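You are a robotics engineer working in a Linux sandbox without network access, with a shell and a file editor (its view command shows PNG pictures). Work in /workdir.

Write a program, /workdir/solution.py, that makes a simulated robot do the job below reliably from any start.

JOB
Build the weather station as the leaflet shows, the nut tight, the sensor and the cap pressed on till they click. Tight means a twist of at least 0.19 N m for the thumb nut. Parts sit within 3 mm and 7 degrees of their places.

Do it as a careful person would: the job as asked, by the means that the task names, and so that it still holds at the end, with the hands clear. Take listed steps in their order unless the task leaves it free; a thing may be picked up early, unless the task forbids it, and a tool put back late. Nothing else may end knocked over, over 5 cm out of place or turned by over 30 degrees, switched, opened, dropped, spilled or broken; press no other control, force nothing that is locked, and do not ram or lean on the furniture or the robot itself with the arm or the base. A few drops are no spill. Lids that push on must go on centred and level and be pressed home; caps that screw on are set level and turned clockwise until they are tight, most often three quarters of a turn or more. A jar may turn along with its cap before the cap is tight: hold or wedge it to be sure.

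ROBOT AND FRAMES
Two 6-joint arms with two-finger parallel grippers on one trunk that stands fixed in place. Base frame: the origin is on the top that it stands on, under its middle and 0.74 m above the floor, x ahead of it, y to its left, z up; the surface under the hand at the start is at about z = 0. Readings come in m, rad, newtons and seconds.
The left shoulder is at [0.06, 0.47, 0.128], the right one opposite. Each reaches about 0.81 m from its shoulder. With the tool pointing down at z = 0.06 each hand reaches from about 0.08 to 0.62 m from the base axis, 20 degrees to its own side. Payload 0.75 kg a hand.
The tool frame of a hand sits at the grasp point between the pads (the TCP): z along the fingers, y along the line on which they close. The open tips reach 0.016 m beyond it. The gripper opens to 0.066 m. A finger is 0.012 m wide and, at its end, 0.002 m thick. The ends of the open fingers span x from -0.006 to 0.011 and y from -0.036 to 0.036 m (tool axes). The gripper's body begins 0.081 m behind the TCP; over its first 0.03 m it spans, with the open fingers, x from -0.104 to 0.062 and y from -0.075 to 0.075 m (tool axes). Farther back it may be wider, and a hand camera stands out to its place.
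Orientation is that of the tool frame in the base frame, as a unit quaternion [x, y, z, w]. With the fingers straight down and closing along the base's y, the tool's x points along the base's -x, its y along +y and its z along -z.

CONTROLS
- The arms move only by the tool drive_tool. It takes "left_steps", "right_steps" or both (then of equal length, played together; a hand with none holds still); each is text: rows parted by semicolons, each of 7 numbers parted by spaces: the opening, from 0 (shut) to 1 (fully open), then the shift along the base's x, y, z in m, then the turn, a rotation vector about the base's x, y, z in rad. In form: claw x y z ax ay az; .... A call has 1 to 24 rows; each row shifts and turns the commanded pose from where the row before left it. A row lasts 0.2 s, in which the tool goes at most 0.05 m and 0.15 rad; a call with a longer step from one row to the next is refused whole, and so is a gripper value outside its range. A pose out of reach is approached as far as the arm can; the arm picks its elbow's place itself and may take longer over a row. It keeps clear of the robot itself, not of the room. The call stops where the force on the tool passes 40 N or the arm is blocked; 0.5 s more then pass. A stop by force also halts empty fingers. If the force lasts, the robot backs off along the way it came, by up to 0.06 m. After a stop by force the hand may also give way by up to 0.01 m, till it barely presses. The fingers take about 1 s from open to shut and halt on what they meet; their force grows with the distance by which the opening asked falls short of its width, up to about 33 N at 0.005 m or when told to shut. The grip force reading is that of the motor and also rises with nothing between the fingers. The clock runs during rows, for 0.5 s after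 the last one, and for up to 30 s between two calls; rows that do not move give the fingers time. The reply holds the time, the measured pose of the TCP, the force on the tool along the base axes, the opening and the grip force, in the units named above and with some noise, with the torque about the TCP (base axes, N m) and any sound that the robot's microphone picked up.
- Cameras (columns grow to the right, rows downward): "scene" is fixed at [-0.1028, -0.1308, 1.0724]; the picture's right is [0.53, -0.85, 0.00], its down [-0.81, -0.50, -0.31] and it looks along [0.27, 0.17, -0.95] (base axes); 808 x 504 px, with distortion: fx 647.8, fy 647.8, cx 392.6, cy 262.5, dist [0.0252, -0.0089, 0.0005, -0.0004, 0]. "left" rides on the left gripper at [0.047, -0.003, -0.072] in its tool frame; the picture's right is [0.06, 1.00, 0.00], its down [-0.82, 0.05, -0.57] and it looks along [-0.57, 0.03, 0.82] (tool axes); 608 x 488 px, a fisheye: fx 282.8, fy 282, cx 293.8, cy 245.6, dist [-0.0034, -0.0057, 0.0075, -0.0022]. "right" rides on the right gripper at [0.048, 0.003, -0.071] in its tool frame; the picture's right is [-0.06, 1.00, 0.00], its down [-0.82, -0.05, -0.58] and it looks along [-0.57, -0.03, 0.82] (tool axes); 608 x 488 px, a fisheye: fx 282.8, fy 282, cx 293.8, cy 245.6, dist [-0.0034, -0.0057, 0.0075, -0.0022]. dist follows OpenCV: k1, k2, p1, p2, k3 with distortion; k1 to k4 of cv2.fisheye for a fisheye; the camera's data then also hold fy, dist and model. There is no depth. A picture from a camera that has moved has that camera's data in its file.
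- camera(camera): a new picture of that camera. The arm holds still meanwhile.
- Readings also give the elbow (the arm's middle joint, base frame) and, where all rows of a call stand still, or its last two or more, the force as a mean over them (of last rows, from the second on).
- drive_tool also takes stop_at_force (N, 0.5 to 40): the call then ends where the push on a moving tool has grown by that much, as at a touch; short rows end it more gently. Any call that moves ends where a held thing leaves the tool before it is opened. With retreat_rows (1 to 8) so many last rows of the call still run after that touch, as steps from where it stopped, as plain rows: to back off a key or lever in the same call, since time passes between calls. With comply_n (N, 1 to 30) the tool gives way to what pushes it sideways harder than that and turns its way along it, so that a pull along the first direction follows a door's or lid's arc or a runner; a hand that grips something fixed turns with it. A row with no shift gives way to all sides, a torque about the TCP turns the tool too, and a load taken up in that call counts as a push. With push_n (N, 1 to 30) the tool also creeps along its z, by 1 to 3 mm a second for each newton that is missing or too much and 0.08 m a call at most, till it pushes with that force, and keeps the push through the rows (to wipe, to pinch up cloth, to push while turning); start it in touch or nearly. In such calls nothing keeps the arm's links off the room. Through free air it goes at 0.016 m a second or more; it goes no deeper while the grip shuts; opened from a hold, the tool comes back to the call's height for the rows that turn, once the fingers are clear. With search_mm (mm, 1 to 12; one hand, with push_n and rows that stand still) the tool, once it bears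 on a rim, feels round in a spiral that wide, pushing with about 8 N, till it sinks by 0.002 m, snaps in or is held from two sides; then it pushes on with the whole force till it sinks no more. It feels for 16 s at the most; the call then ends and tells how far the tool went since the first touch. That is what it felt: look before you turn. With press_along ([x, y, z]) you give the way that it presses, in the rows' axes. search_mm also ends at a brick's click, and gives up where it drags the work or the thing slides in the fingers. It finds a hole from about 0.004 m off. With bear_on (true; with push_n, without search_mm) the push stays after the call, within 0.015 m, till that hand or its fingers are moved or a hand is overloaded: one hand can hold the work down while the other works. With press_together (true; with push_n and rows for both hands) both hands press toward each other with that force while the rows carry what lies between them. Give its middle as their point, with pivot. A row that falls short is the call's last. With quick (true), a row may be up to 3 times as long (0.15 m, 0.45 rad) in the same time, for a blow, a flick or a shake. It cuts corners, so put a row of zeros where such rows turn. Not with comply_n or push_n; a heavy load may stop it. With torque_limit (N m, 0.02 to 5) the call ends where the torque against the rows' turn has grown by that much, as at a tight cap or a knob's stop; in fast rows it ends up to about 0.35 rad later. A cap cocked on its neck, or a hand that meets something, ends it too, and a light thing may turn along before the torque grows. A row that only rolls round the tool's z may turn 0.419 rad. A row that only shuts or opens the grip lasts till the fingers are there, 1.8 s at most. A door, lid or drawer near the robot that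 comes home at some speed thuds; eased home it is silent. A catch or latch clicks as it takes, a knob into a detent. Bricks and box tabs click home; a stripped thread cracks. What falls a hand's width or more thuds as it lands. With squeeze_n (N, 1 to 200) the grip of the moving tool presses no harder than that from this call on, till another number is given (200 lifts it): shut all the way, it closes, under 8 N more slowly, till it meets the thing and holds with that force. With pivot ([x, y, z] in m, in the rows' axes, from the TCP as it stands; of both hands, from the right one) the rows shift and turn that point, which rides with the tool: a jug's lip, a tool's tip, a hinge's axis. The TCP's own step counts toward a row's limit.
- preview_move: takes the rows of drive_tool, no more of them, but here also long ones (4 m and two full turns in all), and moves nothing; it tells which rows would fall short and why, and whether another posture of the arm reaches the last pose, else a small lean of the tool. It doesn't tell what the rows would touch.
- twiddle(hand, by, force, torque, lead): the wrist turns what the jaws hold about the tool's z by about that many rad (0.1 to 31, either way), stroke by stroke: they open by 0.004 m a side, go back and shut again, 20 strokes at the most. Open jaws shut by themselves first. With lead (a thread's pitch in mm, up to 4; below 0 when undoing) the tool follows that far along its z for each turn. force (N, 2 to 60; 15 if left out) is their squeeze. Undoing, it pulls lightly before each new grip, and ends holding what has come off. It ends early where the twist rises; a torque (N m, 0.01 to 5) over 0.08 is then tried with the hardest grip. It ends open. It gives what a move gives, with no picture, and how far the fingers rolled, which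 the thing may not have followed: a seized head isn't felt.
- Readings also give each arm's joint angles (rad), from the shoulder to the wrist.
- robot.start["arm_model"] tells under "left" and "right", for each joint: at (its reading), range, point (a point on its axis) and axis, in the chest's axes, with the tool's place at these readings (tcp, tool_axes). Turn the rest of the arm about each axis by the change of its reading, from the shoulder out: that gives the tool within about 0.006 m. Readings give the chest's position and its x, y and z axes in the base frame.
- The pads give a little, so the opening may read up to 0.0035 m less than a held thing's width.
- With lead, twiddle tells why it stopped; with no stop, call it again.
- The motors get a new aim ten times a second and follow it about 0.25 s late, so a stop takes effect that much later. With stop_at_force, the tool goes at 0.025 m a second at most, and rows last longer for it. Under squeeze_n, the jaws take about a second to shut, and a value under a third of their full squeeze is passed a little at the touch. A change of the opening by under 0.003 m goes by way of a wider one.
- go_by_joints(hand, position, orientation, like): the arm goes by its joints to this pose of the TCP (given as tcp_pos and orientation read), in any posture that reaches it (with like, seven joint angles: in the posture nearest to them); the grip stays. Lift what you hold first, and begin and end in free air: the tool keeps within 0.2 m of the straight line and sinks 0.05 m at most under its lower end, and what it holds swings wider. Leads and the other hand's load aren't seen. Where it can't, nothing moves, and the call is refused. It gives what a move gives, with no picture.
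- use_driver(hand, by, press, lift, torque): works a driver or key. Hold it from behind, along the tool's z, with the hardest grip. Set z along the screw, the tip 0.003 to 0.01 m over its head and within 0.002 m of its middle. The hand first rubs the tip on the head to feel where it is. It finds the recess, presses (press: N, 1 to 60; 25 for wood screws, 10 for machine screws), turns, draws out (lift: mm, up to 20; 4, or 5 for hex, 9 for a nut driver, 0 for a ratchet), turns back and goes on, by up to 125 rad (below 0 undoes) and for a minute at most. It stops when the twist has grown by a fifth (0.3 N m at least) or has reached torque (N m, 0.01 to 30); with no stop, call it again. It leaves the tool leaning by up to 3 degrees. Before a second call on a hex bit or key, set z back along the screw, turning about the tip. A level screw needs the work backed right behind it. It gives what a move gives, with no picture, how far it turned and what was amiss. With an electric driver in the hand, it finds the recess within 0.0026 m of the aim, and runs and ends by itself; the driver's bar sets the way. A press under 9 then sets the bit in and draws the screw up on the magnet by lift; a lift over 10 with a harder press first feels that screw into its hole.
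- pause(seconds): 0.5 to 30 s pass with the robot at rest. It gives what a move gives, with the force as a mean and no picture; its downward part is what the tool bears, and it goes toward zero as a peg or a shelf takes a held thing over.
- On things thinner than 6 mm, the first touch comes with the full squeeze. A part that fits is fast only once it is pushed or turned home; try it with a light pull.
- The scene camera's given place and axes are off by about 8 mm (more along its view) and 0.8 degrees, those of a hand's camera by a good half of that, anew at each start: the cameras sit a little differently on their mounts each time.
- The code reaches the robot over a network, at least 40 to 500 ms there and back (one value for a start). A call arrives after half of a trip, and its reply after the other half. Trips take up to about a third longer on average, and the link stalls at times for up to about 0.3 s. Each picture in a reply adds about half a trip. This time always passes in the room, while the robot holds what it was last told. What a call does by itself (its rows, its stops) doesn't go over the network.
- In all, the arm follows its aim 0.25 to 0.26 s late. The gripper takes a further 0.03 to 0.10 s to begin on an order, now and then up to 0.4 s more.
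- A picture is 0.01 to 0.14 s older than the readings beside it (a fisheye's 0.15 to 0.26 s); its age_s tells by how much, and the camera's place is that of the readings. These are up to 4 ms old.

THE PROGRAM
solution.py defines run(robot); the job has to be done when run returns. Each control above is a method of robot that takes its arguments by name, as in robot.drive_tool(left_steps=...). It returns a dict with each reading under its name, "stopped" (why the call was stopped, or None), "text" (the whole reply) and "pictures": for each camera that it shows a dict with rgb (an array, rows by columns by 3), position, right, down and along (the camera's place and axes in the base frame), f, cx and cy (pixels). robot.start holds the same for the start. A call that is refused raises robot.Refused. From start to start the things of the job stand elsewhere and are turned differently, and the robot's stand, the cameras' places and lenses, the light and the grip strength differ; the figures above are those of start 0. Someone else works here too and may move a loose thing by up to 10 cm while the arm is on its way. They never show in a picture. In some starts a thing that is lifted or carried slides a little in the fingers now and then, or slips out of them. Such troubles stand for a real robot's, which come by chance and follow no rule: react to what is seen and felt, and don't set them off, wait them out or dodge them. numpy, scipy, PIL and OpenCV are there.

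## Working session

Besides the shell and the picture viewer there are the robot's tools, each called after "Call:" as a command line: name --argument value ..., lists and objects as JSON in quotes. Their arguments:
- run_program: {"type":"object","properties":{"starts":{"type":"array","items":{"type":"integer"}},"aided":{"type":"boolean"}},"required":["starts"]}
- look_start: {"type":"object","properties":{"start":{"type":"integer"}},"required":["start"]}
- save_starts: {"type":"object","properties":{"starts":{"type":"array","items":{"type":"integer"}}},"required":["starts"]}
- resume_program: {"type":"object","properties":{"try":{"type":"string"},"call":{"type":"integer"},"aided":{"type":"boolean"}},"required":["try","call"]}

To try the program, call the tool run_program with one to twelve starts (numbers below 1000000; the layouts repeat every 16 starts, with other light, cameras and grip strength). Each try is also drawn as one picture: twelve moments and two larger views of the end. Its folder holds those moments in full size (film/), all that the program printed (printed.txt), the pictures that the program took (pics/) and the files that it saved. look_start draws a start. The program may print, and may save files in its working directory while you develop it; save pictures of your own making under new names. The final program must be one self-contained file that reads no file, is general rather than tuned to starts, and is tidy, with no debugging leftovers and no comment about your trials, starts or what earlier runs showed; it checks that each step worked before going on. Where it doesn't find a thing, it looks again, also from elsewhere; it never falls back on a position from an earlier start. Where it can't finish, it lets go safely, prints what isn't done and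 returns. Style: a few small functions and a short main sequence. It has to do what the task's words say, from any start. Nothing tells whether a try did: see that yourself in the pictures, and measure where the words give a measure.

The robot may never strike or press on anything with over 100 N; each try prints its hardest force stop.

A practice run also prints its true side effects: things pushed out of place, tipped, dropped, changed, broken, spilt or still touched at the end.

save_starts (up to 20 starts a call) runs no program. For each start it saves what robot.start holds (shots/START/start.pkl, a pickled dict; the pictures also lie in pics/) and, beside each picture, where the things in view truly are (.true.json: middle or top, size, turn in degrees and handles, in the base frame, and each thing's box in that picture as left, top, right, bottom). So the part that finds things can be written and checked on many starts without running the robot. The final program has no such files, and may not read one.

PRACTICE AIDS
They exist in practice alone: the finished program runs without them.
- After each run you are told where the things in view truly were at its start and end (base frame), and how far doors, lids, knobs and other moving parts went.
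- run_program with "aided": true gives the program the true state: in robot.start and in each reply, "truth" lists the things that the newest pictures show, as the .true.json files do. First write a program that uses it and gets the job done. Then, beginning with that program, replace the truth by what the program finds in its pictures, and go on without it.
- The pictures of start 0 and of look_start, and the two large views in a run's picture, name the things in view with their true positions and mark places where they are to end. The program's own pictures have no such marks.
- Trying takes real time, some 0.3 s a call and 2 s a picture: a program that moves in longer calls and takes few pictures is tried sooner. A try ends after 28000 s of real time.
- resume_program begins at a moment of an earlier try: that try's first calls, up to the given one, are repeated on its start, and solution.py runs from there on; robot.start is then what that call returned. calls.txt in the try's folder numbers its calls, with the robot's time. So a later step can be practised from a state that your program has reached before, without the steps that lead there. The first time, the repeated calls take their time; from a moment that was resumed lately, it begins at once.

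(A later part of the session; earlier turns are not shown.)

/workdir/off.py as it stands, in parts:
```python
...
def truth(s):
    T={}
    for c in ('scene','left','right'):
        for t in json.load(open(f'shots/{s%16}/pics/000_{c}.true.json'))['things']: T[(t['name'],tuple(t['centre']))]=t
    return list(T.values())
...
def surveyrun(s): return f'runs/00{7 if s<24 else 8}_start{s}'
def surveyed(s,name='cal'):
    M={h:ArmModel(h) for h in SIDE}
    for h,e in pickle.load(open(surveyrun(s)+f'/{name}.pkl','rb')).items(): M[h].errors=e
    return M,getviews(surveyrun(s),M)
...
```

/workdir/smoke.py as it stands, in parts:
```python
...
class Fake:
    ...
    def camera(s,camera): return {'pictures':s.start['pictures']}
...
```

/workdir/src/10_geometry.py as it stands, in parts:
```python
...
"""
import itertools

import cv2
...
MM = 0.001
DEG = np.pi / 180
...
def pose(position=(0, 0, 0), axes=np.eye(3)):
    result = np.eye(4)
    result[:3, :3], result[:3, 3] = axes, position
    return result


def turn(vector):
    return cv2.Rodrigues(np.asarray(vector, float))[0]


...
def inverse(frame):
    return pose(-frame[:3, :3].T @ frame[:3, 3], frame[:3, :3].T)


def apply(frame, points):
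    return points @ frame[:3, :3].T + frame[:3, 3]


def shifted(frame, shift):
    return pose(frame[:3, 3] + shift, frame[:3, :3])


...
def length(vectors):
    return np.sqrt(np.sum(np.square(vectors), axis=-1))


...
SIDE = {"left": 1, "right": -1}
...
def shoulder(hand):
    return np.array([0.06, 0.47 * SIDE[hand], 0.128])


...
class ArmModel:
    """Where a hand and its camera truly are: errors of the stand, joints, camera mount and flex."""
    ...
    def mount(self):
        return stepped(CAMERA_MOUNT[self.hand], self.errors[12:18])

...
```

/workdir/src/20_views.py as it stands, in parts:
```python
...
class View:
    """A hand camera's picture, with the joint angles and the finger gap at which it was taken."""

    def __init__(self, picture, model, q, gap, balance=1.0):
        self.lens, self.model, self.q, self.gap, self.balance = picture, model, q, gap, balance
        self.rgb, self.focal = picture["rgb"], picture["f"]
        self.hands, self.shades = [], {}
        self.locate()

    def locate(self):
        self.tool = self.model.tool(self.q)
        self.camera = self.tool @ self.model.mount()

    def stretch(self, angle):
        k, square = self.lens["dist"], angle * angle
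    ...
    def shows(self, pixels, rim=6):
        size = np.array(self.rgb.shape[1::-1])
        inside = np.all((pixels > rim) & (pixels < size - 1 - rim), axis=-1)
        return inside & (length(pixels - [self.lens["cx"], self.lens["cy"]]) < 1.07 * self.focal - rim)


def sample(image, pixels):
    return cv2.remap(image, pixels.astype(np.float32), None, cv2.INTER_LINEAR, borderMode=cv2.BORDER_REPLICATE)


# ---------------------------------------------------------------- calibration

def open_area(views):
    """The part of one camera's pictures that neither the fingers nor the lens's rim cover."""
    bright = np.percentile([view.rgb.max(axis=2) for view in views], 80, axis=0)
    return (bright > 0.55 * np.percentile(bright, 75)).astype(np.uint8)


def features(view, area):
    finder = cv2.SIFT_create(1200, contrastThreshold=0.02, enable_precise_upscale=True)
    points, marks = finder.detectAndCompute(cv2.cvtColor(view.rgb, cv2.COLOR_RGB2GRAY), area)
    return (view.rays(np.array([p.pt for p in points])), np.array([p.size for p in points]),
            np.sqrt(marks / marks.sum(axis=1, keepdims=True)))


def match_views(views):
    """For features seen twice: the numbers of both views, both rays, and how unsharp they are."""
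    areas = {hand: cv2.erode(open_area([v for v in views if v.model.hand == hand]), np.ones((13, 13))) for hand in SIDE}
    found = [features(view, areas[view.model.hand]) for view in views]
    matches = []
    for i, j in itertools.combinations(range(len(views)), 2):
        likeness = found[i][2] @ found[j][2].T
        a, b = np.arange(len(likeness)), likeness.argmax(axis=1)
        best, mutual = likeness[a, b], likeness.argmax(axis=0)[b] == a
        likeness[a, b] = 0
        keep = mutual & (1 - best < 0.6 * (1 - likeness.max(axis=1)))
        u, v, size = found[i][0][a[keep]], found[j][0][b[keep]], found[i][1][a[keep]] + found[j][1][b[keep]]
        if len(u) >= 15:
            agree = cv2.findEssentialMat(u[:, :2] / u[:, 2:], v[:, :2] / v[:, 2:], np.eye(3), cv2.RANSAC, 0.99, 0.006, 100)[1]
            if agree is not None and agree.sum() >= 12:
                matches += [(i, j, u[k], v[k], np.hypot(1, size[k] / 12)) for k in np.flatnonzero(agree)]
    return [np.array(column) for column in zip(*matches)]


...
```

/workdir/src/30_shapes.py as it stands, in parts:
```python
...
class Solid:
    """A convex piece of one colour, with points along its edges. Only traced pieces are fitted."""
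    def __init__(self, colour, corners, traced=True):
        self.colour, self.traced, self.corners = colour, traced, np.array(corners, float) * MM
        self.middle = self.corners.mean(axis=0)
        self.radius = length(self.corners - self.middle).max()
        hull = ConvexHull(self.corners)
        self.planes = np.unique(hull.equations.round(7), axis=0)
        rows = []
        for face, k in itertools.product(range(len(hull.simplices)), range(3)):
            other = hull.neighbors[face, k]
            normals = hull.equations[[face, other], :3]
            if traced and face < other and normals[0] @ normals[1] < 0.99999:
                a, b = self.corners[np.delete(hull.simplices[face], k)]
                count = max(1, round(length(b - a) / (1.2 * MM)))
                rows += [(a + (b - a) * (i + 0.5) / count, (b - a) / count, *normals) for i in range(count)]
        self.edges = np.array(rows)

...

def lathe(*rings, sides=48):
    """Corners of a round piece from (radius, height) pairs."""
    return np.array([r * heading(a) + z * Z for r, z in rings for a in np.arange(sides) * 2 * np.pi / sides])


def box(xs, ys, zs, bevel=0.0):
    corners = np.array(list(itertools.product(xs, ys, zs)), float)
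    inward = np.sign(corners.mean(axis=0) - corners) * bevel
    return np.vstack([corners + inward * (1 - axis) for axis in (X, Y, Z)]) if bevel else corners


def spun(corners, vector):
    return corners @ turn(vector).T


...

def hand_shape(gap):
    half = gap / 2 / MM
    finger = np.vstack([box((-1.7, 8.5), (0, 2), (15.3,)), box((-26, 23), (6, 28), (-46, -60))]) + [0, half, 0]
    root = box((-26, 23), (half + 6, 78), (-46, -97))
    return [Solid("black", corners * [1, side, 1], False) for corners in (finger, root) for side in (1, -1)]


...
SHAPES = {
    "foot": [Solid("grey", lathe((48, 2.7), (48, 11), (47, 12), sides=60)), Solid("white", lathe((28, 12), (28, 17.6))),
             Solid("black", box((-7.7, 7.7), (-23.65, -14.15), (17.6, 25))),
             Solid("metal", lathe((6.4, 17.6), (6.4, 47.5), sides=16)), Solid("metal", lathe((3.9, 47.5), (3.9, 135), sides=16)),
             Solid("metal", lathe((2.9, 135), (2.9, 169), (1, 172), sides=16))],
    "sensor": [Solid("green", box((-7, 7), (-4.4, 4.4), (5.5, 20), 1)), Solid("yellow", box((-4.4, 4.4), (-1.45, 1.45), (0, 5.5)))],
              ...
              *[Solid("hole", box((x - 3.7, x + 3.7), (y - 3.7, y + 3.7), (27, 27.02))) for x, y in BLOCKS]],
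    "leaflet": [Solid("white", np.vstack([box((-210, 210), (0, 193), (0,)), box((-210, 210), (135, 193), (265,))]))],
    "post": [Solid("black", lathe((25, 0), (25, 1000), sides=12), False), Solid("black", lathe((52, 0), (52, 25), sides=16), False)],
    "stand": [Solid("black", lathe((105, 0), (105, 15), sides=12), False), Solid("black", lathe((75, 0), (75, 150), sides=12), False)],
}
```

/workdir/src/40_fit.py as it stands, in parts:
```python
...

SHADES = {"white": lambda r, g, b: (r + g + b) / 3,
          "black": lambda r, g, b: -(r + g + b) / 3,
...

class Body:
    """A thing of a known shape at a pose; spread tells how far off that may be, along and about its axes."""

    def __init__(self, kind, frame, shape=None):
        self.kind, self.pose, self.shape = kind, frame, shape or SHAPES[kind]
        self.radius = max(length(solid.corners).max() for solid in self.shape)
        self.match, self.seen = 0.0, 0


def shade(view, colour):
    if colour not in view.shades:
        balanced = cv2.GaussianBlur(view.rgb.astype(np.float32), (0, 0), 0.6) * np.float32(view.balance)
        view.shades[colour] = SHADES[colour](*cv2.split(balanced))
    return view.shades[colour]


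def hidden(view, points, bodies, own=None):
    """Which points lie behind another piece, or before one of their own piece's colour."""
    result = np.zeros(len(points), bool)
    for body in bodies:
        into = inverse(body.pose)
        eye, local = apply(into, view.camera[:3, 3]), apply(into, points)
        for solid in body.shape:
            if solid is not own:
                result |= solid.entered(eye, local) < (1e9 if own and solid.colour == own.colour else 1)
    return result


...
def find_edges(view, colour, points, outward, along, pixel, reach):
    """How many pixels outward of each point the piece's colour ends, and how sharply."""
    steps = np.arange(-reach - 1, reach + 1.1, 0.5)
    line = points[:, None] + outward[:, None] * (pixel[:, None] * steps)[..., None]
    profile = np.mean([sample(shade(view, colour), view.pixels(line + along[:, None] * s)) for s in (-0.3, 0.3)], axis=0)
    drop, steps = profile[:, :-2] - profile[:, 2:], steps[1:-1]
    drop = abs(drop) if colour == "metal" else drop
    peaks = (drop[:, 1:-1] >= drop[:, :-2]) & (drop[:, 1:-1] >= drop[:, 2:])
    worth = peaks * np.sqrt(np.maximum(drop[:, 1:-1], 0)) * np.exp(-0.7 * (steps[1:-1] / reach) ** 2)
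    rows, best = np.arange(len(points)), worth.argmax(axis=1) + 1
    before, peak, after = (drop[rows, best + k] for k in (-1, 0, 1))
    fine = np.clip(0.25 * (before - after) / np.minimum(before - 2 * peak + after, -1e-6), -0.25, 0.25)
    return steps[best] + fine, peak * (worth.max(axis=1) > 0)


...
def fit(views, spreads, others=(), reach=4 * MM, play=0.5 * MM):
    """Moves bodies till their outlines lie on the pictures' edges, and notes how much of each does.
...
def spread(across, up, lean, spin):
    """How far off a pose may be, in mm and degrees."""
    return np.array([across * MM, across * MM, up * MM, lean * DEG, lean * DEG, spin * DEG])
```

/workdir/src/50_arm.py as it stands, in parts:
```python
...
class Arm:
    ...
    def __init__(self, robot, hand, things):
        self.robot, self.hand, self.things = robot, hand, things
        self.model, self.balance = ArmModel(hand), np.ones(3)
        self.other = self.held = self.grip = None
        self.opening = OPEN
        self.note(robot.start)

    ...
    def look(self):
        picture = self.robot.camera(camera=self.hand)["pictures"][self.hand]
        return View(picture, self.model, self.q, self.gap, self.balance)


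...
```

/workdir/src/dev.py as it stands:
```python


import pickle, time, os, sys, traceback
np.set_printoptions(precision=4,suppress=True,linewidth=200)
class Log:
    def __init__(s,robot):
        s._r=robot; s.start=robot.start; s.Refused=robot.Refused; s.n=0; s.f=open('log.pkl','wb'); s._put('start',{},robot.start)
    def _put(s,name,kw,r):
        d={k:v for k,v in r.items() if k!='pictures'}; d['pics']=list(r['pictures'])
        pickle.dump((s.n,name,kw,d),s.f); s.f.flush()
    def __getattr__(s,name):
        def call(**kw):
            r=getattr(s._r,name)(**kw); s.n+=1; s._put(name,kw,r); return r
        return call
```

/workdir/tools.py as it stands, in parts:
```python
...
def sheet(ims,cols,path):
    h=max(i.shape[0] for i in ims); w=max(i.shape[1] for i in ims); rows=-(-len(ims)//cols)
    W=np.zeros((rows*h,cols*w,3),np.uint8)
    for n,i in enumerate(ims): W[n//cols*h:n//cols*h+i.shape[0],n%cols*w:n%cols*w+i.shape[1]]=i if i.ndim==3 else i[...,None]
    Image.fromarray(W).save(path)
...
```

View /workdir/v/a.png

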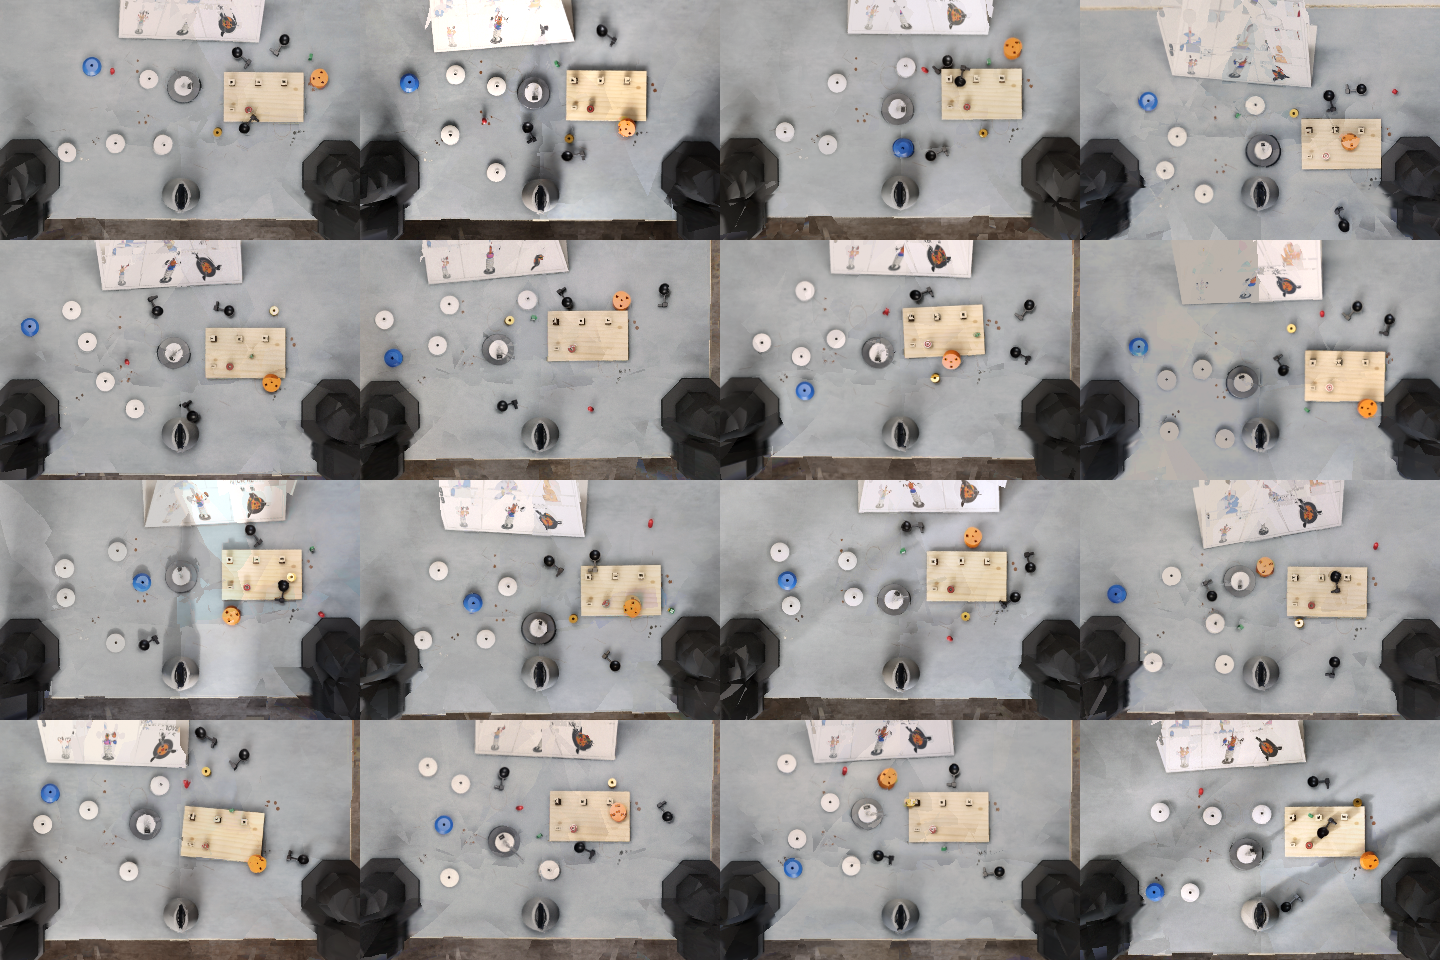

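```bash
cd /workdir; export OMP_NUM_THREADS=1; cat > ed.py <<'E'
import glob
def rep(a,b,n=1):
    hit=[f for f in sorted(glob.glob('/workdir/src/[0-9][0-9]_*.py'))+['/workdir/src/dev.py'] if a in open(f).read()]
    assert len(hit)==1,(hit,a[:70]); s=open(hit[0]).read(); assert n==0 or s.count(a)==n,(s.count(a),a[:70]); open(hit[0],'w').write(s.replace(a,b))
def block(start,end,new):
    hit=[f for f in sorted(glob.glob('/workdir/src/[0-9][0-9]_*.py')) if start in open(f).read()]
    assert len(hit)==1,(hit,start); s=open(hit[0]).read(); a=s.index(start); b=s.index(end,a+1) if end else len(s); open(hit[0],'w').write(s[:a]+new+s[b:])
E
python - <<'E'
from ed import *
rep("import itertools\n","import functools\nimport itertools\n")
rep('''    def __init__(self, picture, model, q, gap, balance=1.0):
        self.lens, self.model, self.q, self.gap, self.balance = picture, model, q, gap, balance
        self.rgb, self.focal = picture["rgb"], picture["f"]
        self.hands, self.shades = [], {}
        self.locate()
''','''    def __init__(self, picture, model, q, gap):
        self.lens, self.model, self.q, self.gap = picture, model, q, gap
        self.rgb, self.focal = picture["rgb"], picture["f"]
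        self.locate()
''')
rep('''        self.camera = self.tool @ self.model.mount()
''','''        self.camera = self.tool @ self.model.mount()
        self.hands = [fingers(self.tool, self.gap)]
''')
rep('''< 1.07 * self.focal - rim)
''','''< 1.07 * self.focal - rim)

    def open_area(self, bodies, rim):
        """The part of the picture that neither the lens's rim, the fingers nor these bodies cover."""
        area = cv2.circle(np.zeros(self.rgb.shape[:2], np.uint8), (round(self.lens["cx"]), round(self.lens["cy"])),
                          round(1.07 * self.focal), 1, -1)
        for body in self.hands + bodies:
            for solid in body.shape:
                pixels = self.pixels(apply(body.pose, solid.edges[:, 0]))
                pixels = pixels[length(pixels - [self.lens["cx"], self.lens["cy"]]) < 1.4 * self.focal]
                if len(pixels):
                    cv2.fillConvexPoly(area, cv2.convexHull(pixels.round().astype(np.int32)), 0)
        return cv2.erode(area, np.ones((2 * rim + 1, 2 * rim + 1)))
''')
block("def open_area(views):","def features","")
rep("def features(view, area):","def features(view):")
rep("cv2.COLOR_RGB2GRAY), area)","cv2.COLOR_RGB2GRAY), view.open_area([], 22))")
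block("    areas = {hand: cv2.erode","    matches = []","    found = [features(view) for view in views]\n")
rep("if traced and face < other","if face < other")
rep("round(length(b - a) / (1.2 * MM)))","round(length(b - a) / max(1.2 * MM, self.radius / 25)))")
rep('''def hand_shape(gap):
    half = gap / 2 / MM
''','''@functools.cache
def finger_shapes(half):
''')
block("class Body:","def hidden",'')
rep('''def lathe(''','''class Body:
    """A thing of a known shape at a pose, and how well it matched the pictures when it was last fitted."""

    def __init__(self, kind, frame, shape=None):
        self.kind, self.pose, self.shape = kind, frame, shape or SHAPES[kind]
        self.radius = max(length(solid.corners).max() for solid in self.shape)
        self.match, self.seen = 0.0, 0

    def corners(self):
        return apply(self.pose, np.vstack([solid.corners for solid in self.shape]))

    def middle(self):
        return apply(self.pose, self.shape[0].middle)


def lathe(''')
rep('''

BOWL =''','''

def fingers(tool, gap):
    return Body("fingers", tool, finger_shapes(round(gap / MM) / 2))


BOWL =''')
rep('''    profile = np.mean([sample(shade(view, colour), view.pixels(line + along[:, None] * s)) for s in (-0.3, 0.3)], axis=0)
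''','''    colours = np.mean([sample(view.rgb, view.pixels(line + along[:, None] * s)) for s in (-0.3, 0.3)], axis=0)
    profile = cv2.GaussianBlur(colours @ SHADES[colour], (5, 1), 1.1)
''')
block("SHADES = {","def hidden",'''BRIGHT = np.ones(3) / 3
SHADES = {"white": BRIGHT, "metal": BRIGHT, "black": -BRIGHT, "grey": -BRIGHT, "hole": -BRIGHT,
          "green": (-1.1, 1, -0.3), "red": (1, -1.3, 0), "orange": (1, -0.3, -0.9), "blue": (-1.2, 0, 1),
          "yellow": (0.5, 0.5, -1.1), "wood": (0.9, 0.3, -1)}


''')
rep("self.model, self.balance = ArmModel(hand), np.ones(3)","self.model = ArmModel(hand)")
rep('''        return View(picture, self.model, self.q, self.gap, self.balance)''','''        view = View(picture, self.model, self.q, self.gap)
        view.hands.append(fingers(self.other.tool, self.other.gap))
        return view''')
block('    "leaflet": [','    "post"','''    "leaflet": [Solid("white", spun(box((-210, 210), (0, 3), (0, 297)), -27 * DEG * X)),
                Solid("table", np.vstack([box((-205, 205), (15, 193), (0,)), box((-205, 205), (140, 193), (250,))]), False)],
''')
rep('''Solid("black", lathe((25, 0), (25, 1000), sides=12), False), Solid("black", lathe((52, 0), (52, 25), sides=16), False)],''','''Solid("black", lathe((56, 0), (56, 25), sides=16), False),
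             *[Solid("black", lathe((25, z), (25, z + 200), sides=12), False) for z in (0, 200, 400)]],''')
rep('''Solid("black", lathe((105, 0), (105, 15), sides=12), False), Solid("black", lathe((75, 0), (75, 150), sides=12), False)],''','''Solid("black", lathe((110, 0), (110, 12), sides=16), False), Solid("black", box((-200, 0), (-60, 60), (0, 45)), False),
              Solid("black", lathe((72, 0), (72, 70), (55, 150), sides=12), False)],''')
E
cat > src/42_find.py <<'E'


# ---------------------------------------------------------------- finding things on the table

CELL = 1.6 * MM
TABLE_GRID = np.stack(np.meshgrid(np.arange(-0.18, 0.64, CELL), np.arange(-0.58, 0.58, CELL), [0.013], indexing="ij"), -1)[:, :, 0]
PAINT = {"table": (170, 170, 170), "metal": (165, 165, 165), "white": (222, 217, 217), "grey": (110, 110, 110),
         "black": (40, 40, 40), "hole": (60, 50, 45), "green": (75, 150, 95), "yellow": (205, 170, 80),
         "blue": (70, 120, 205), "red": (195, 65, 65), "orange": (230, 145, 70), "wood": (220, 200, 165)}
HUES = np.float32([[0.33, 0.33, 0.33], [1.6, -1.6, 0], [0.6, 0.6, -1.2]])
UPRIGHT, ON_FACE, ON_SIDE, UPSIDE_DOWN = (turn(np.array(v) * DEG) for v in ([0, 0, 0], [90, 0, 0], [0, 90, 0], [180, 0, 0]))


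def rests(axes, yaws=(0,)):
    return [turn(yaw * DEG * Z) @ axes for yaw in yaws]


ALL_ROUND = range(0, 360, 30)
RESTS = {"leaflet": rests(UPRIGHT, range(-114, -65, 3)),
         "board": rests(UPRIGHT, range(-108, -71, 3)),
         "foot": rests(UPRIGHT, range(0, 360, 20)),
         "louvre": rests(UPRIGHT),
         "roof": rests(UPRIGHT),
         "hub": rests(UPRIGHT, range(0, 120, 20)),
         "cup": rests(turn(-10.5 * DEG * Y) @ ON_FACE, range(0, 360, 12)),
         "bearing": rests(UPRIGHT),
         "nut": rests(UPRIGHT),
         "cap": rests(UPRIGHT) + rests(ON_FACE, ALL_ROUND),
         "sensor": rests(UPRIGHT, range(0, 180, 30)) + rests(ON_FACE, ALL_ROUND)}
COUNTS = {"louvre": 4, "cup": 3}


def in_hues(image):
    return cv2.GaussianBlur((np.float32(image) - np.float32(PAINT["table"])) @ HUES.T, (0, 0), 0.7)


def table_map(views, fixtures):
    """The table seen from above: at each place the median of the three best views."""
    layers = np.full((3, *TABLE_GRID.shape), PAINT["table"], np.uint8)
    worths = np.zeros(layers.shape[:3], np.float32)
    size, coarse = TABLE_GRID.shape[1::-1], cv2.resize(TABLE_GRID, None, fx=0.2, fy=0.2, interpolation=cv2.INTER_AREA)
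    coarse = cv2.resize(TABLE_GRID, coarse.shape[1::-1])
    for view in views:
        pixels, ways = cv2.resize(np.float32(view.pixels(coarse)), size), view.camera[:3, 3] - coarse
        worth = cv2.resize(np.float32(ways[..., 2] / length(ways) ** 1.5), size) * sample(view.open_area(fixtures, 4), pixels)
        colours = sample(view.rgb, pixels)
        ground = np.median(colours[worth >= 0.6 * worth.max()][::9], axis=0)
        colours = cv2.transform(colours, np.diag(PAINT["table"] / np.maximum(ground, 30)))
        cells = np.nonzero(worth > worths.min(axis=0))
        slot = worths[:, *cells].argmin(axis=0)
        layers[slot, *cells], worths[slot, *cells] = colours[cells], worth[cells]
    best = np.take_along_axis(layers, worths.argmax(axis=0)[None, ..., None], axis=0)[0]
    return in_hues(np.where((worths.min(axis=0) > 0.6 * worths.max(axis=0))[..., None], np.sort(layers, axis=0)[1], best))


def top_view(body):
    """How the body looks in the table's map, and the cell of its origin in that picture."""
    corners = body.corners()[:, :2] / CELL
    low, high = np.floor(corners.min(axis=0)).astype(int) - 4, np.ceil(corners.max(axis=0)).astype(int) + 5
    image = np.full((*(high - low) * 4, 3), PAINT["table"], np.uint8)
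    for solid in sorted(body.shape, key=lambda solid: apply(body.pose, solid.corners)[:, 2].max()):
        points = (apply(body.pose, solid.corners)[:, :2] / CELL - low) * 4 + 1.5
        cv2.fillConvexPoly(image, cv2.convexHull(points[:, ::-1].round().astype(np.int32)), PAINT[solid.colour])
    return in_hues(cv2.resize(image, None, fx=0.25, fy=0.25, interpolation=cv2.INTER_AREA)), -low


def likely_poses(chart, kind, count):
    """The best places for a thing of this kind in the table's map, each with its likeliest poses and their scores."""
    peaks = []
    for axes in RESTS[kind]:
        template, origin = top_view(Body(kind, pose(axes=axes)))
        template -= template.mean(axis=(0, 1))
        size = template.shape[1::-1]
        mean, square = (cv2.blur(image, size, anchor=(0, 0)) for image in (chart, chart * chart))
        power = np.mean(template ** 2) * 3
        score = cv2.matchTemplate(chart, template, cv2.TM_CCORR) / np.prod(size)
        score /= np.sqrt(power * ((square - mean * mean) @ np.float32([1, 1, 1]) + 0.25 * power))[:len(score), :score.shape[1]]
        for _ in range(count):
            _, best, _, cell = cv2.minMaxLoc(score)
            peaks.append((best, pose(TABLE_GRID[tuple(origin + cell[::-1])], axes)))
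            cv2.circle(score, cell, min(size) // 2, 0, -1)
    middle, places = SHAPES[kind][0].middle, []
    for score, frame in sorted(peaks, key=lambda peak: -peak[0]):
        same = [place for place in places if length(apply(place[0][1], middle) - apply(frame, middle)) < 1.5 * SHAPES[kind][0].radius]
        if not same:
            places.append([(score, frame)])
        elif len(same[0]) < 3 or all(abs(other[2, 2] - frame[2, 2]) > 0.5 for _, other in same[0]):
            same[0].append((score, frame))
    return places[:count]


def ground_under(point, things):
    """The height of the table or the board under a point."""
    boards = [thing for thing in things if thing.kind == "board"]
    on_board = any(np.all(abs(apply(inverse(board.pose), point)[:2]) < [120 * MM, 75 * MM]) for board in boards)
    return 11 * MM if on_board else 0.0


def best_views(views, body, things, count):
    middle = body.middle()
    clear = [view for view in views if view.shows(view.pixels(middle), 12) and not hidden(view, middle[None], view.hands + things)[0]]
    return sorted(clear, key=lambda view: length(view.camera[:3, 3] - middle) - 0.5 * view.camera[2, 3])[:count]


def confirm(views, kind, score, frame, things):
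    """Fits a thing of this kind near the pose and rates it."""
    body = Body(kind, frame)
    ground = ground_under(body.middle(), things) + (5 * MM if kind == "bearing" else 0)
    body.pose = shifted(frame, (ground - body.corners()[:, 2].min()) * Z)
    near = [thing for thing in things if length(thing.middle() - body.middle()) < 0.15]
    large = kind in ("leaflet", "board", "foot")
    chosen = best_views(views, body, near, 8 if large else 5)
    fit(chosen, {body: spread(6, 5, 0.5 if large else 12, 15)}, near, reach=14 * MM if kind == "leaflet" else 7 * MM, play=0.3 * MM)
    body.rating = score * body.match
    body.score = score
    return body


def find(views, chart, kind, count, things):
    """The best rated things of this kind that do not lie inside the known things."""
    found = [max((confirm(views, kind, *peak, things) for peak in place), key=lambda body: body.rating)
             for place in likely_poses(chart, kind, count + 2)]
    return sorted(found, key=lambda body: -body.rating)
E
sed -i 's/borderMode=cv2.BORDER_REPLICATE/borderMode=cv2.BORDER_CONSTANT/' src/20_views.py
cat >> off.py <<'E'
KIND={'mast foot':'foot','louvre dish':'louvre','roof dish':'roof','ball bearing':'bearing','rotor hub':'hub','wind cup':'cup','humidity sensor':'sensor','thumb nut':'nut','mast cap':'cap','parts board':'board','leaflet':'leaflet'}
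CEN={'foot':[0,0,86],'louvre':[0,0,8],'roof':[0,0,8],'bearing':[0,0,3.5],'hub':[0,0,10.5],'cup':[27,-4,0],'sensor':[0,0,10],'nut':[0,0,7],'cap':[0,0,12],'board':[0,0,13.5],'leaflet':[0,96.5,133]}
def centre(b): return apply(b.pose,np.array(CEN[b.kind])*MM)
def vs_truth(b,T):
    t=min((t for t in T if KIND[t['name']]==b.kind),key=lambda t:length(centre(b)-t['centre'])); return (centre(b)-t['centre'])*1000,t
E
cat > a5.py <<'E'
exec(open('off.py').read()); cv2.setNumThreads(1)
for s in map(int,sys.argv[1:]):
    M,W=surveyed(s); W=W[:30]; T=truth(s); t=time.time()
    things=[Body('post',pose())]+[Body('stand',pose(shoulder(h)*[1,1,0])) for h in SIDE]; chart=table_map(W,things); out=[]; t1=time.time()
    for kind in RESTS:
        n=COUNTS.get(kind,1); F=find(W,chart,kind,n,things); things+=F[:n]
        if kind=='leaflet': chart=table_map(W,things)
        out.append(kind[:3]+' '+' '.join('%d/%d'%(b.score*100,b.match*100)+('' if (length(vs_truth(b,T)[0])<16)==(i<n) else '!!%d'%length(vs_truth(b,T)[0]))+('|' if i==n-1 else '') for i,b in enumerate(F[:n+1])))
    print(s,'%.1f %.0fs'%(t1-t,time.time()-t),' '.join(out))
E
python a5.py 16 17 23 > o1 & python a5.py 24 30 31 > o2; wait; cat o1 o2
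```

```text
16 0.5 15s lea 31/50!!572| 26/11 boa 62/96| 22/7 foo 66/91| 50/30 lou 79/87 76/89 77/82 76/81| 44/25 roo 69/100| 30/12 hub 73/99| 26/12 cup 72/88 73/83 68/80| 46/37 bea 60/89| 56/45 nut 83/99| 42/33 cap 80/100| 32/50 sen 69/88| 34/56
17 0.4 15s lea 46/50!!594| 30/9 boa 57/89| foo 68/81| 57/33 lou 76/98 74/98 75/95 74/88| 42/14 roo 71/97| 31/10 hub 56/98| 27/14 cup 73/97 71/92 57/37!!19| 51/31 bea 60/90| 43/42 nut 77/87| 44/21 cap 74/95| 51/35 sen 67/77| 40/26
23 0.4 15s lea 28/24!!477| 28/11 boa 25/7!!354| 23/4 foo 67/86| 32/20 lou 58/82 50/93 53/66 52/67| 42/11 roo 66/96| 33/5 hub 73/97| 28/18 cup 75/96 60/80 67/67| 47/33 bea 45/41!!226| 40/31 nut 70/92| 53/36 cap 86/100| 53/34 sen 70/87| 35/22
24 0.4 15s lea 38/40!!525| 22/10 boa 51/93| 19/2 foo 62/84| 48/27 lou 80/93 78/95 74/93 66/94| 49/14 roo 72/99| 27/7 hub 70/99| 41/23 cup 71/83 72/76 46/37| 46/24 bea 66/88| 57/49 nut 50/31!!243| 39/26 cap 77/97| 50/37 sen 60/78| 36/20
30 0.4 16s lea 25/17!!377| 25/6 boa 18/34!!322| 23/5 foo 67/89| 53/23 lou 85/89 82/86 82/82 77/62| 42/30 roo 72/97| 26/10 hub 65/99| 33/5 cup 79/98 68/78 47/35| 47/26 bea 55/39!!318| 44/23 nut 43/16!!225| 42/0 cap 71/100| 40/19 sen 80/79| 41/21
31 0.4 16s lea 30/51!!619| 35/18 boa 38/90| 19/3 foo 70/90| 57/29 lou 87/93 81/93 79/95 81/87| 43/20 roo 80/98| 27/14 hub 75/99| 28/18 cup 80/96 77/95 46/29!!44| 48/26 bea 69/78| 55/41 nut 57/100| 43/21 cap 81/100| 50/35 sen 78/86| 41/28
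```

```bash
cd /workdir; export OMP_NUM_THREADS=1; cat >> off.py <<'E'
def chartrgb(c): return (c@np.linalg.inv(HUES).T+170).clip(0,255).astype(np.uint8)
def crop(v,p,half=.045,out=220):
    k=out/2/(half*v.focal/length(v.camera[:3,3]-p)); c=v.pixels(p)
    return cv2.warpAffine(v.rgb,np.array([[-k,0,out/2+k*c[0]],[0,-k,out/2+k*c[1]]]),(out,out),flags=cv2.INTER_CUBIC)
def chartcrop(chart,p,out=220,n=30):
    i,j=((p[:2]-TABLE_GRID[0,0,:2])/CELL).astype(int); return cv2.resize(chartrgb(chart)[i-n:i+n,j-n:j+n][::-1,::-1],(out,out),interpolation=cv2.INTER_CUBIC)
E
cat > a8.py <<'E'
exec(open('off.py').read()); ims=[]
for s,p in ((17,[.192,.035,.01]),(24,[.27,-.32,.02]),(31,[.255,-.199,.02]),(30,[.335,-.028,.02])):
    M,W=surveyed(s); W=W[:30]; things=[Body('post',pose())]+[Body('stand',pose(shoulder(h)*[1,1,0])) for h in SIDE]; chart=table_map(W,things); p=np.array(p)
    ims+=[chartcrop(chart,p)]+[crop(v,p) for v in best_views(W,Body('nut',pose(p)),things,5)]
sheet(ims,6,'v/a.png')
E
python a8.py
```

```text
(no output)
```

View /workdir/v/a.png

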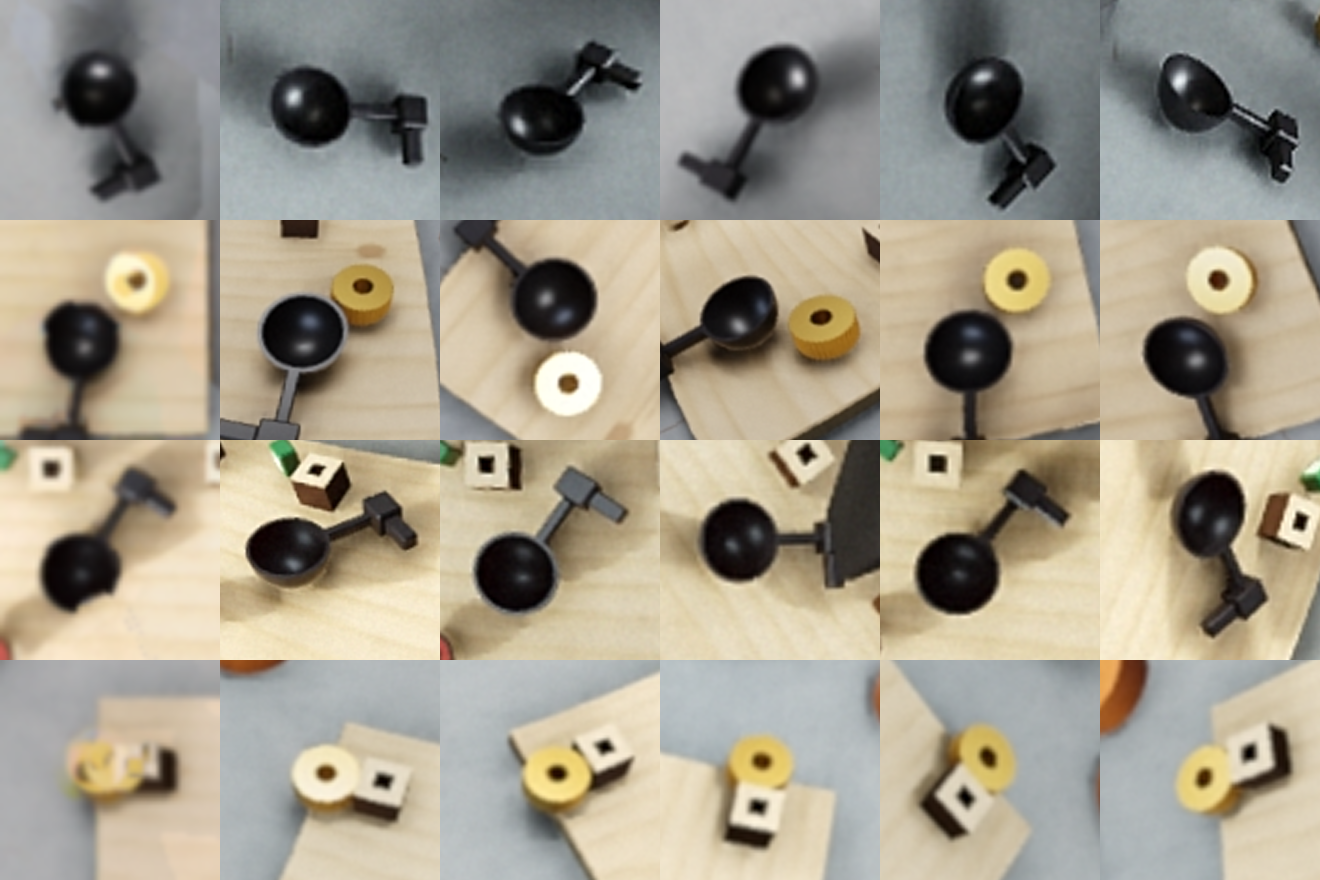

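```bash
cd /workdir; export OMP_NUM_THREADS=1; python - <<'E'
from ed import *
block("SHADES = {","def hidden",'''SHADES = {"white": [BRIGHT], "metal": [BRIGHT, -BRIGHT], "black": [-BRIGHT], "grey": [-BRIGHT], "hole": [-BRIGHT],
          "green": [(-1.1, 1, -0.3)], "red": [(1, -1.3, 0)], "orange": [(1, -0.3, -0.9)], "blue": [(-1.2, 0, 1)],
          "yellow": [(0.5, 0.5, -1.1), BRIGHT / 2], "wood": [(0.9, 0.3, -1)]}


''')
rep('''    profile = cv2.GaussianBlur(colours @ SHADES[colour], (5, 1), 1.1)
    drop, steps = profile[:, :-2] - profile[:, 2:], steps[1:-1]
    drop = abs(drop) if colour == "metal" else drop
''','''    colours = cv2.GaussianBlur(colours, (5, 1), 1.1)
    drop, steps = np.max((colours[:, :-2] - colours[:, 2:]) @ np.transpose(SHADES[colour]), axis=2), steps[1:-1]
''')
block("TABLE_GRID =","PAINT =",'''TABLE_GRID = np.stack(np.meshgrid(np.arange(-0.18, 0.74, CELL), np.arange(-0.58, 0.58, CELL), indexing="ij"), axis=-1)
''')
block("def table_map","def top_view",'''def table_maps(views, things):
    """The table seen from above, made of the three best views of each place: their median, and the darkest, without glints."""
    layers = np.full((3, *TABLE_GRID.shape[:2], 3), PAINT["table"], np.uint8)
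    worths, size = np.zeros(layers.shape[:3], np.float32), TABLE_GRID.shape[1::-1]
    coarse = cv2.resize(TABLE_GRID, (size[0] // 5, size[1] // 5))
    coarse = np.dstack([coarse, 13 * MM + BOARD_TOP * on_board(coarse, things, 12 * MM)])
    for view in views:
        pixels, ways = cv2.resize(np.float32(view.pixels(coarse)), size), view.camera[:3, 3] - coarse
        seen = sample(view.open_area([thing for thing in things if thing.kind in TALL], 4), pixels)
        worth, colours = cv2.resize(np.float32(ways[..., 2] / length(ways) ** 1.5), size) * seen, sample(view.rgb, pixels)
        ground = np.median(colours[worth >= 0.5 * worth.max()][::9], axis=0)
        colours = cv2.transform(colours, np.diag(PAINT["table"] / np.maximum(ground, 30)))
        cells = np.nonzero(worth > worths.min(axis=0))
        slot = worths[:, *cells].argmin(axis=0)
        layers[slot, *cells], worths[slot, *cells] = colours[cells], worth[cells]
    best = np.take_along_axis(layers, worths.argmax(axis=0)[None, ..., None], axis=0)
    layers = np.float32(np.sort(np.where((worths > 0.6 * worths.max(axis=0))[..., None], layers, best), axis=0))
    wood = on_board(TABLE_GRID, things)
    if wood.any():
        layers[:, wood] *= PAINT["table"] / np.median(layers[1, wood], axis=0)
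    return [in_hues(layers[1]), in_hues(layers[0])]


def on_board(points, things, margin=0.0):
    result = np.zeros(points.shape[:-1], bool)
    for board in of_kind(things, "board"):
        result |= np.all(abs((points[..., :2] - board.pose[:2, 3]) @ board.pose[:2, :2]) < np.array([0.12, 0.075]) + margin, axis=-1)
    return result


def of_kind(things, *kinds):
    return [thing for thing in things if thing.kind in kinds]


''')
rep('COUNTS = {"louvre": 4, "cup": 3}\n','COUNTS = {"louvre": 4, "cup": 3}\nTALL = ("post", "stand", "leaflet")\nBOARD_TOP = 11 * MM\n')
rep('''    low, high = np.floor(corners.min(axis=0)).astype(int) - 4, np.ceil(corners.max(axis=0)).astype(int) + 5
''','''    rim = 4 + 0.04 * body.radius / CELL
    low, high = np.floor(corners.min(axis=0) - rim).astype(int), np.ceil(corners.max(axis=0) + rim).astype(int)
''')
block("def likely_poses",None,'''def likely_poses(chart, kind, count):
    """Poses at which the map looks like a thing of this kind, each with its score."""
    for axes in RESTS[kind]:
        template, origin = top_view(Body(kind, pose(axes=axes)))
        size, evened = template.shape[1::-1], 0.3 if kind in LARGE else 0.9
        template -= evened * template.mean(axis=(0, 1))
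        mean, square = (cv2.blur(image, size, anchor=(0, 0)) for image in (chart, chart * chart))
        power, chart_power = np.mean(template ** 2) * 3, (square - evened * (2 - evened) * mean * mean) @ np.ones(3, np.float32)
        score = cv2.matchTemplate(chart, template, cv2.TM_CCORR) / np.prod(size)
        score /= np.sqrt(power * (chart_power + 0.25 * power))[:len(score), :score.shape[1]]
        for _ in range(count):
            _, best, _, cell = cv2.minMaxLoc(score)
            cv2.circle(score, cell, min(size) // 2, 0, -1)
            yield best, pose([*TABLE_GRID[tuple(origin + cell[::-1])], 0], axes)


def best_views(views, body, things, count):
    middle = body.middle()
    clear = [view for view in views if view.shows(view.pixels(middle), 12) and not hidden(view, middle[None], view.hands + things)[0]]
    return sorted(clear, key=lambda view: length(view.camera[:3, 3] - middle) - 0.5 * view.camera[2, 3])[:count]


def resting(kind, frame, things):
    """A thing of this kind at this place, set down on the table or the board."""
    body = Body(kind, frame)
    return Body(kind, shifted(frame, (BOARD_TOP * on_board(body.middle(), things) - body.corners()[:, 2].min()) * Z))


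def clashes(body, things):
    return any(length((thing.middle() - body.middle())[:2]) < 0.7 * max(thing.shape[0].radius, body.shape[0].radius)
               for thing in things if thing.kind == body.kind or thing.kind not in TALL + LARGE)


def find(views, charts, kind, count, things):
    """Up to count more things of this kind: the likeliest places in the maps are tried till outlines fit."""
    peaks = sorted((peak for chart in charts for peak in likely_poses(chart, kind, COUNTS.get(kind, 1) + 3)), key=lambda peak: -peak[0])
    found, tried = [], []
    for score, frame in peaks:
        body = resting(kind, frame, things)
        if len(found) < count and len(tried) < 30 and not clashes(body, things + found):
            near = [thing for thing in things if length(thing.middle() - body.middle()) < 0.15]
            flat = kind in LARGE + ("foot",)
            fit(best_views(views, body, near, 8 if flat else 5), {body: spread(6, 5, 0.5 if flat else 12, 15)}, near,
                reach=(14 if kind in LARGE else 7) * MM, play=0.3 * MM)
            tried.append(body)
            body.score, body.rank = score, len(tried)
            if body.match > (0.45 if kind == "leaflet" else 0.75):
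                found.append(body)
    for body in sorted(tried, key=lambda body: -body.match):
        if len(found) < count and body.match > (0.25 if kind == "leaflet" else 0.55) and not clashes(body, things + found):
            found.append(body)
    return found
''')
rep('BOARD_TOP = 11 * MM\n','LARGE = ("leaflet", "board")\nBOARD_TOP = 11 * MM\n')
E
cat > a5.py <<'E'
exec(open('off.py').read()); cv2.setNumThreads(1)
for s in map(int,sys.argv[1:]):
    M,W=surveyed(s); W=W[:30]; T=truth(s); t=time.time()
    things=[Body('post',pose())]+[Body('stand',pose(shoulder(h)*[1,1,0])) for h in SIDE]; chart=table_maps(W,things); out=[]; t1=time.time()
    for kind in RESTS:
        n=COUNTS.get(kind,1); F=find(W,chart,kind,n,things); things+=F
        if kind in LARGE: chart=table_maps(W,things)
        out.append(kind[:3]+' '+' '.join('%d'%(b.match*100)+('#%d'%b.rank if b.rank>n else '')+('' if (length(vs_truth(b,T)[0])<18) else '!!%d'%length(vs_truth(b,T)[0])) for i,b in enumerate(F))+' MISSING'*(len(F)<n))
    pickle.dump([(b.kind,b.pose) for b in things[3:]],open(surveyrun(s)+'/things.pkl','wb'))
    print(s,'%.0fs'%(time.time()-t),' '.join(out))
E
python a5.py 16 17 18 19 20 21 22 23 > o1 & python a5.py 24 25 26 27 28 29 30 31 > o2; wait; cat o1 o2
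```

```text
16 15s lea 81#3 boa 96 foo 91 lou 80 87 89 82 roo 100 hub 99 cup 88 83 80#5 bea 89#2 nut 99 cap 100#3 sen 89
17 16s lea 58#2!!19 boa 89 foo 78 lou 98 98 88 95 roo 97 hub 98 cup 92 97 78 bea 87 nut 84 cap 95 sen 78#4
18 23s lea 69 boa 96 foo 87 lou 95 86 84 91 roo 93 hub 99 cup 97 80 60#7 bea 76 nut 96 cap 100#9 sen 77#4
19 18s lea 28!!113 boa 91 foo 84 lou 84 77 86 79 roo 97 hub 99 cup 92 82 88 bea 88#3 nut 98 cap 99 sen 85
20 23s lea 37#23!!230 boa 92 foo 89 lou 90 88 75 89 roo 100 hub 99 cup 95 84 64#5 bea 91 nut 98 cap 98 sen 82
21 18s lea 90#2 boa 90 foo 90 lou 88 86 79 77 roo 98 hub 99 cup 98 82#4 91#5 bea 92 nut 99 cap 97 sen 82
22 17s lea 85#3 boa 87 foo 88 lou 90 96 92 78 roo 95 hub 99 cup 94 76 89#4 bea 88#3 nut 94 cap 100#4 sen 77
23 23s lea 30#7!!167 boa 89 foo 86 lou 82 85#6 67#8 66 roo 95 hub 97 cup 97 80 70 bea 93 nut 92 cap 97 sen 87
24 15s lea 51#7!!114 boa 94 foo 84 lou 93 95 93 94 roo 99 hub 99 cup 84 99 76 bea 78 nut  MISSING cap 97 sen 80
25 23s lea 65#23!!67 boa 92 foo 88 lou 91 94 91 82 roo 98 hub 99 cup 95 85 72 bea 87 nut 94 cap 100#13 sen 99
26 15s lea 88 boa 94 foo 89 lou 90 95 95 89 roo 99 hub 99 cup 95 78 95 bea 89 nut 94 cap 96 sen 77
27 18s lea 34#19 boa 96 foo 84!!73 lou 96 86 84 85 roo 100 hub 99 cup 94 89 76 bea 85 nut 97 cap 87#9 sen 77
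28 21s lea 80#3 boa 88 foo 86 lou 95 96 89 86 roo 99 hub 84 cup 93 89 94 bea 60 nut 93 cap 73#16 sen 70
29 24s lea 49#5 boa 90 foo 89 lou 85 79 69 62 roo 99 hub 95 cup 83 90 62 bea 93#4 nut 92#2 cap 98#9 sen 82
30 24s lea 49#7!!137 boa 90 foo 89 lou 89 86 82 64#8 roo 97 hub 99 cup 98 78 57#4 bea 93#6 nut 96 cap 100#9 sen 80
31 17s lea 71#4 boa 90 foo 90 lou 93 95 87 93 roo 98 hub 99 cup 96 95 76#4 bea 75 nut 100 cap 100 sen 88
```

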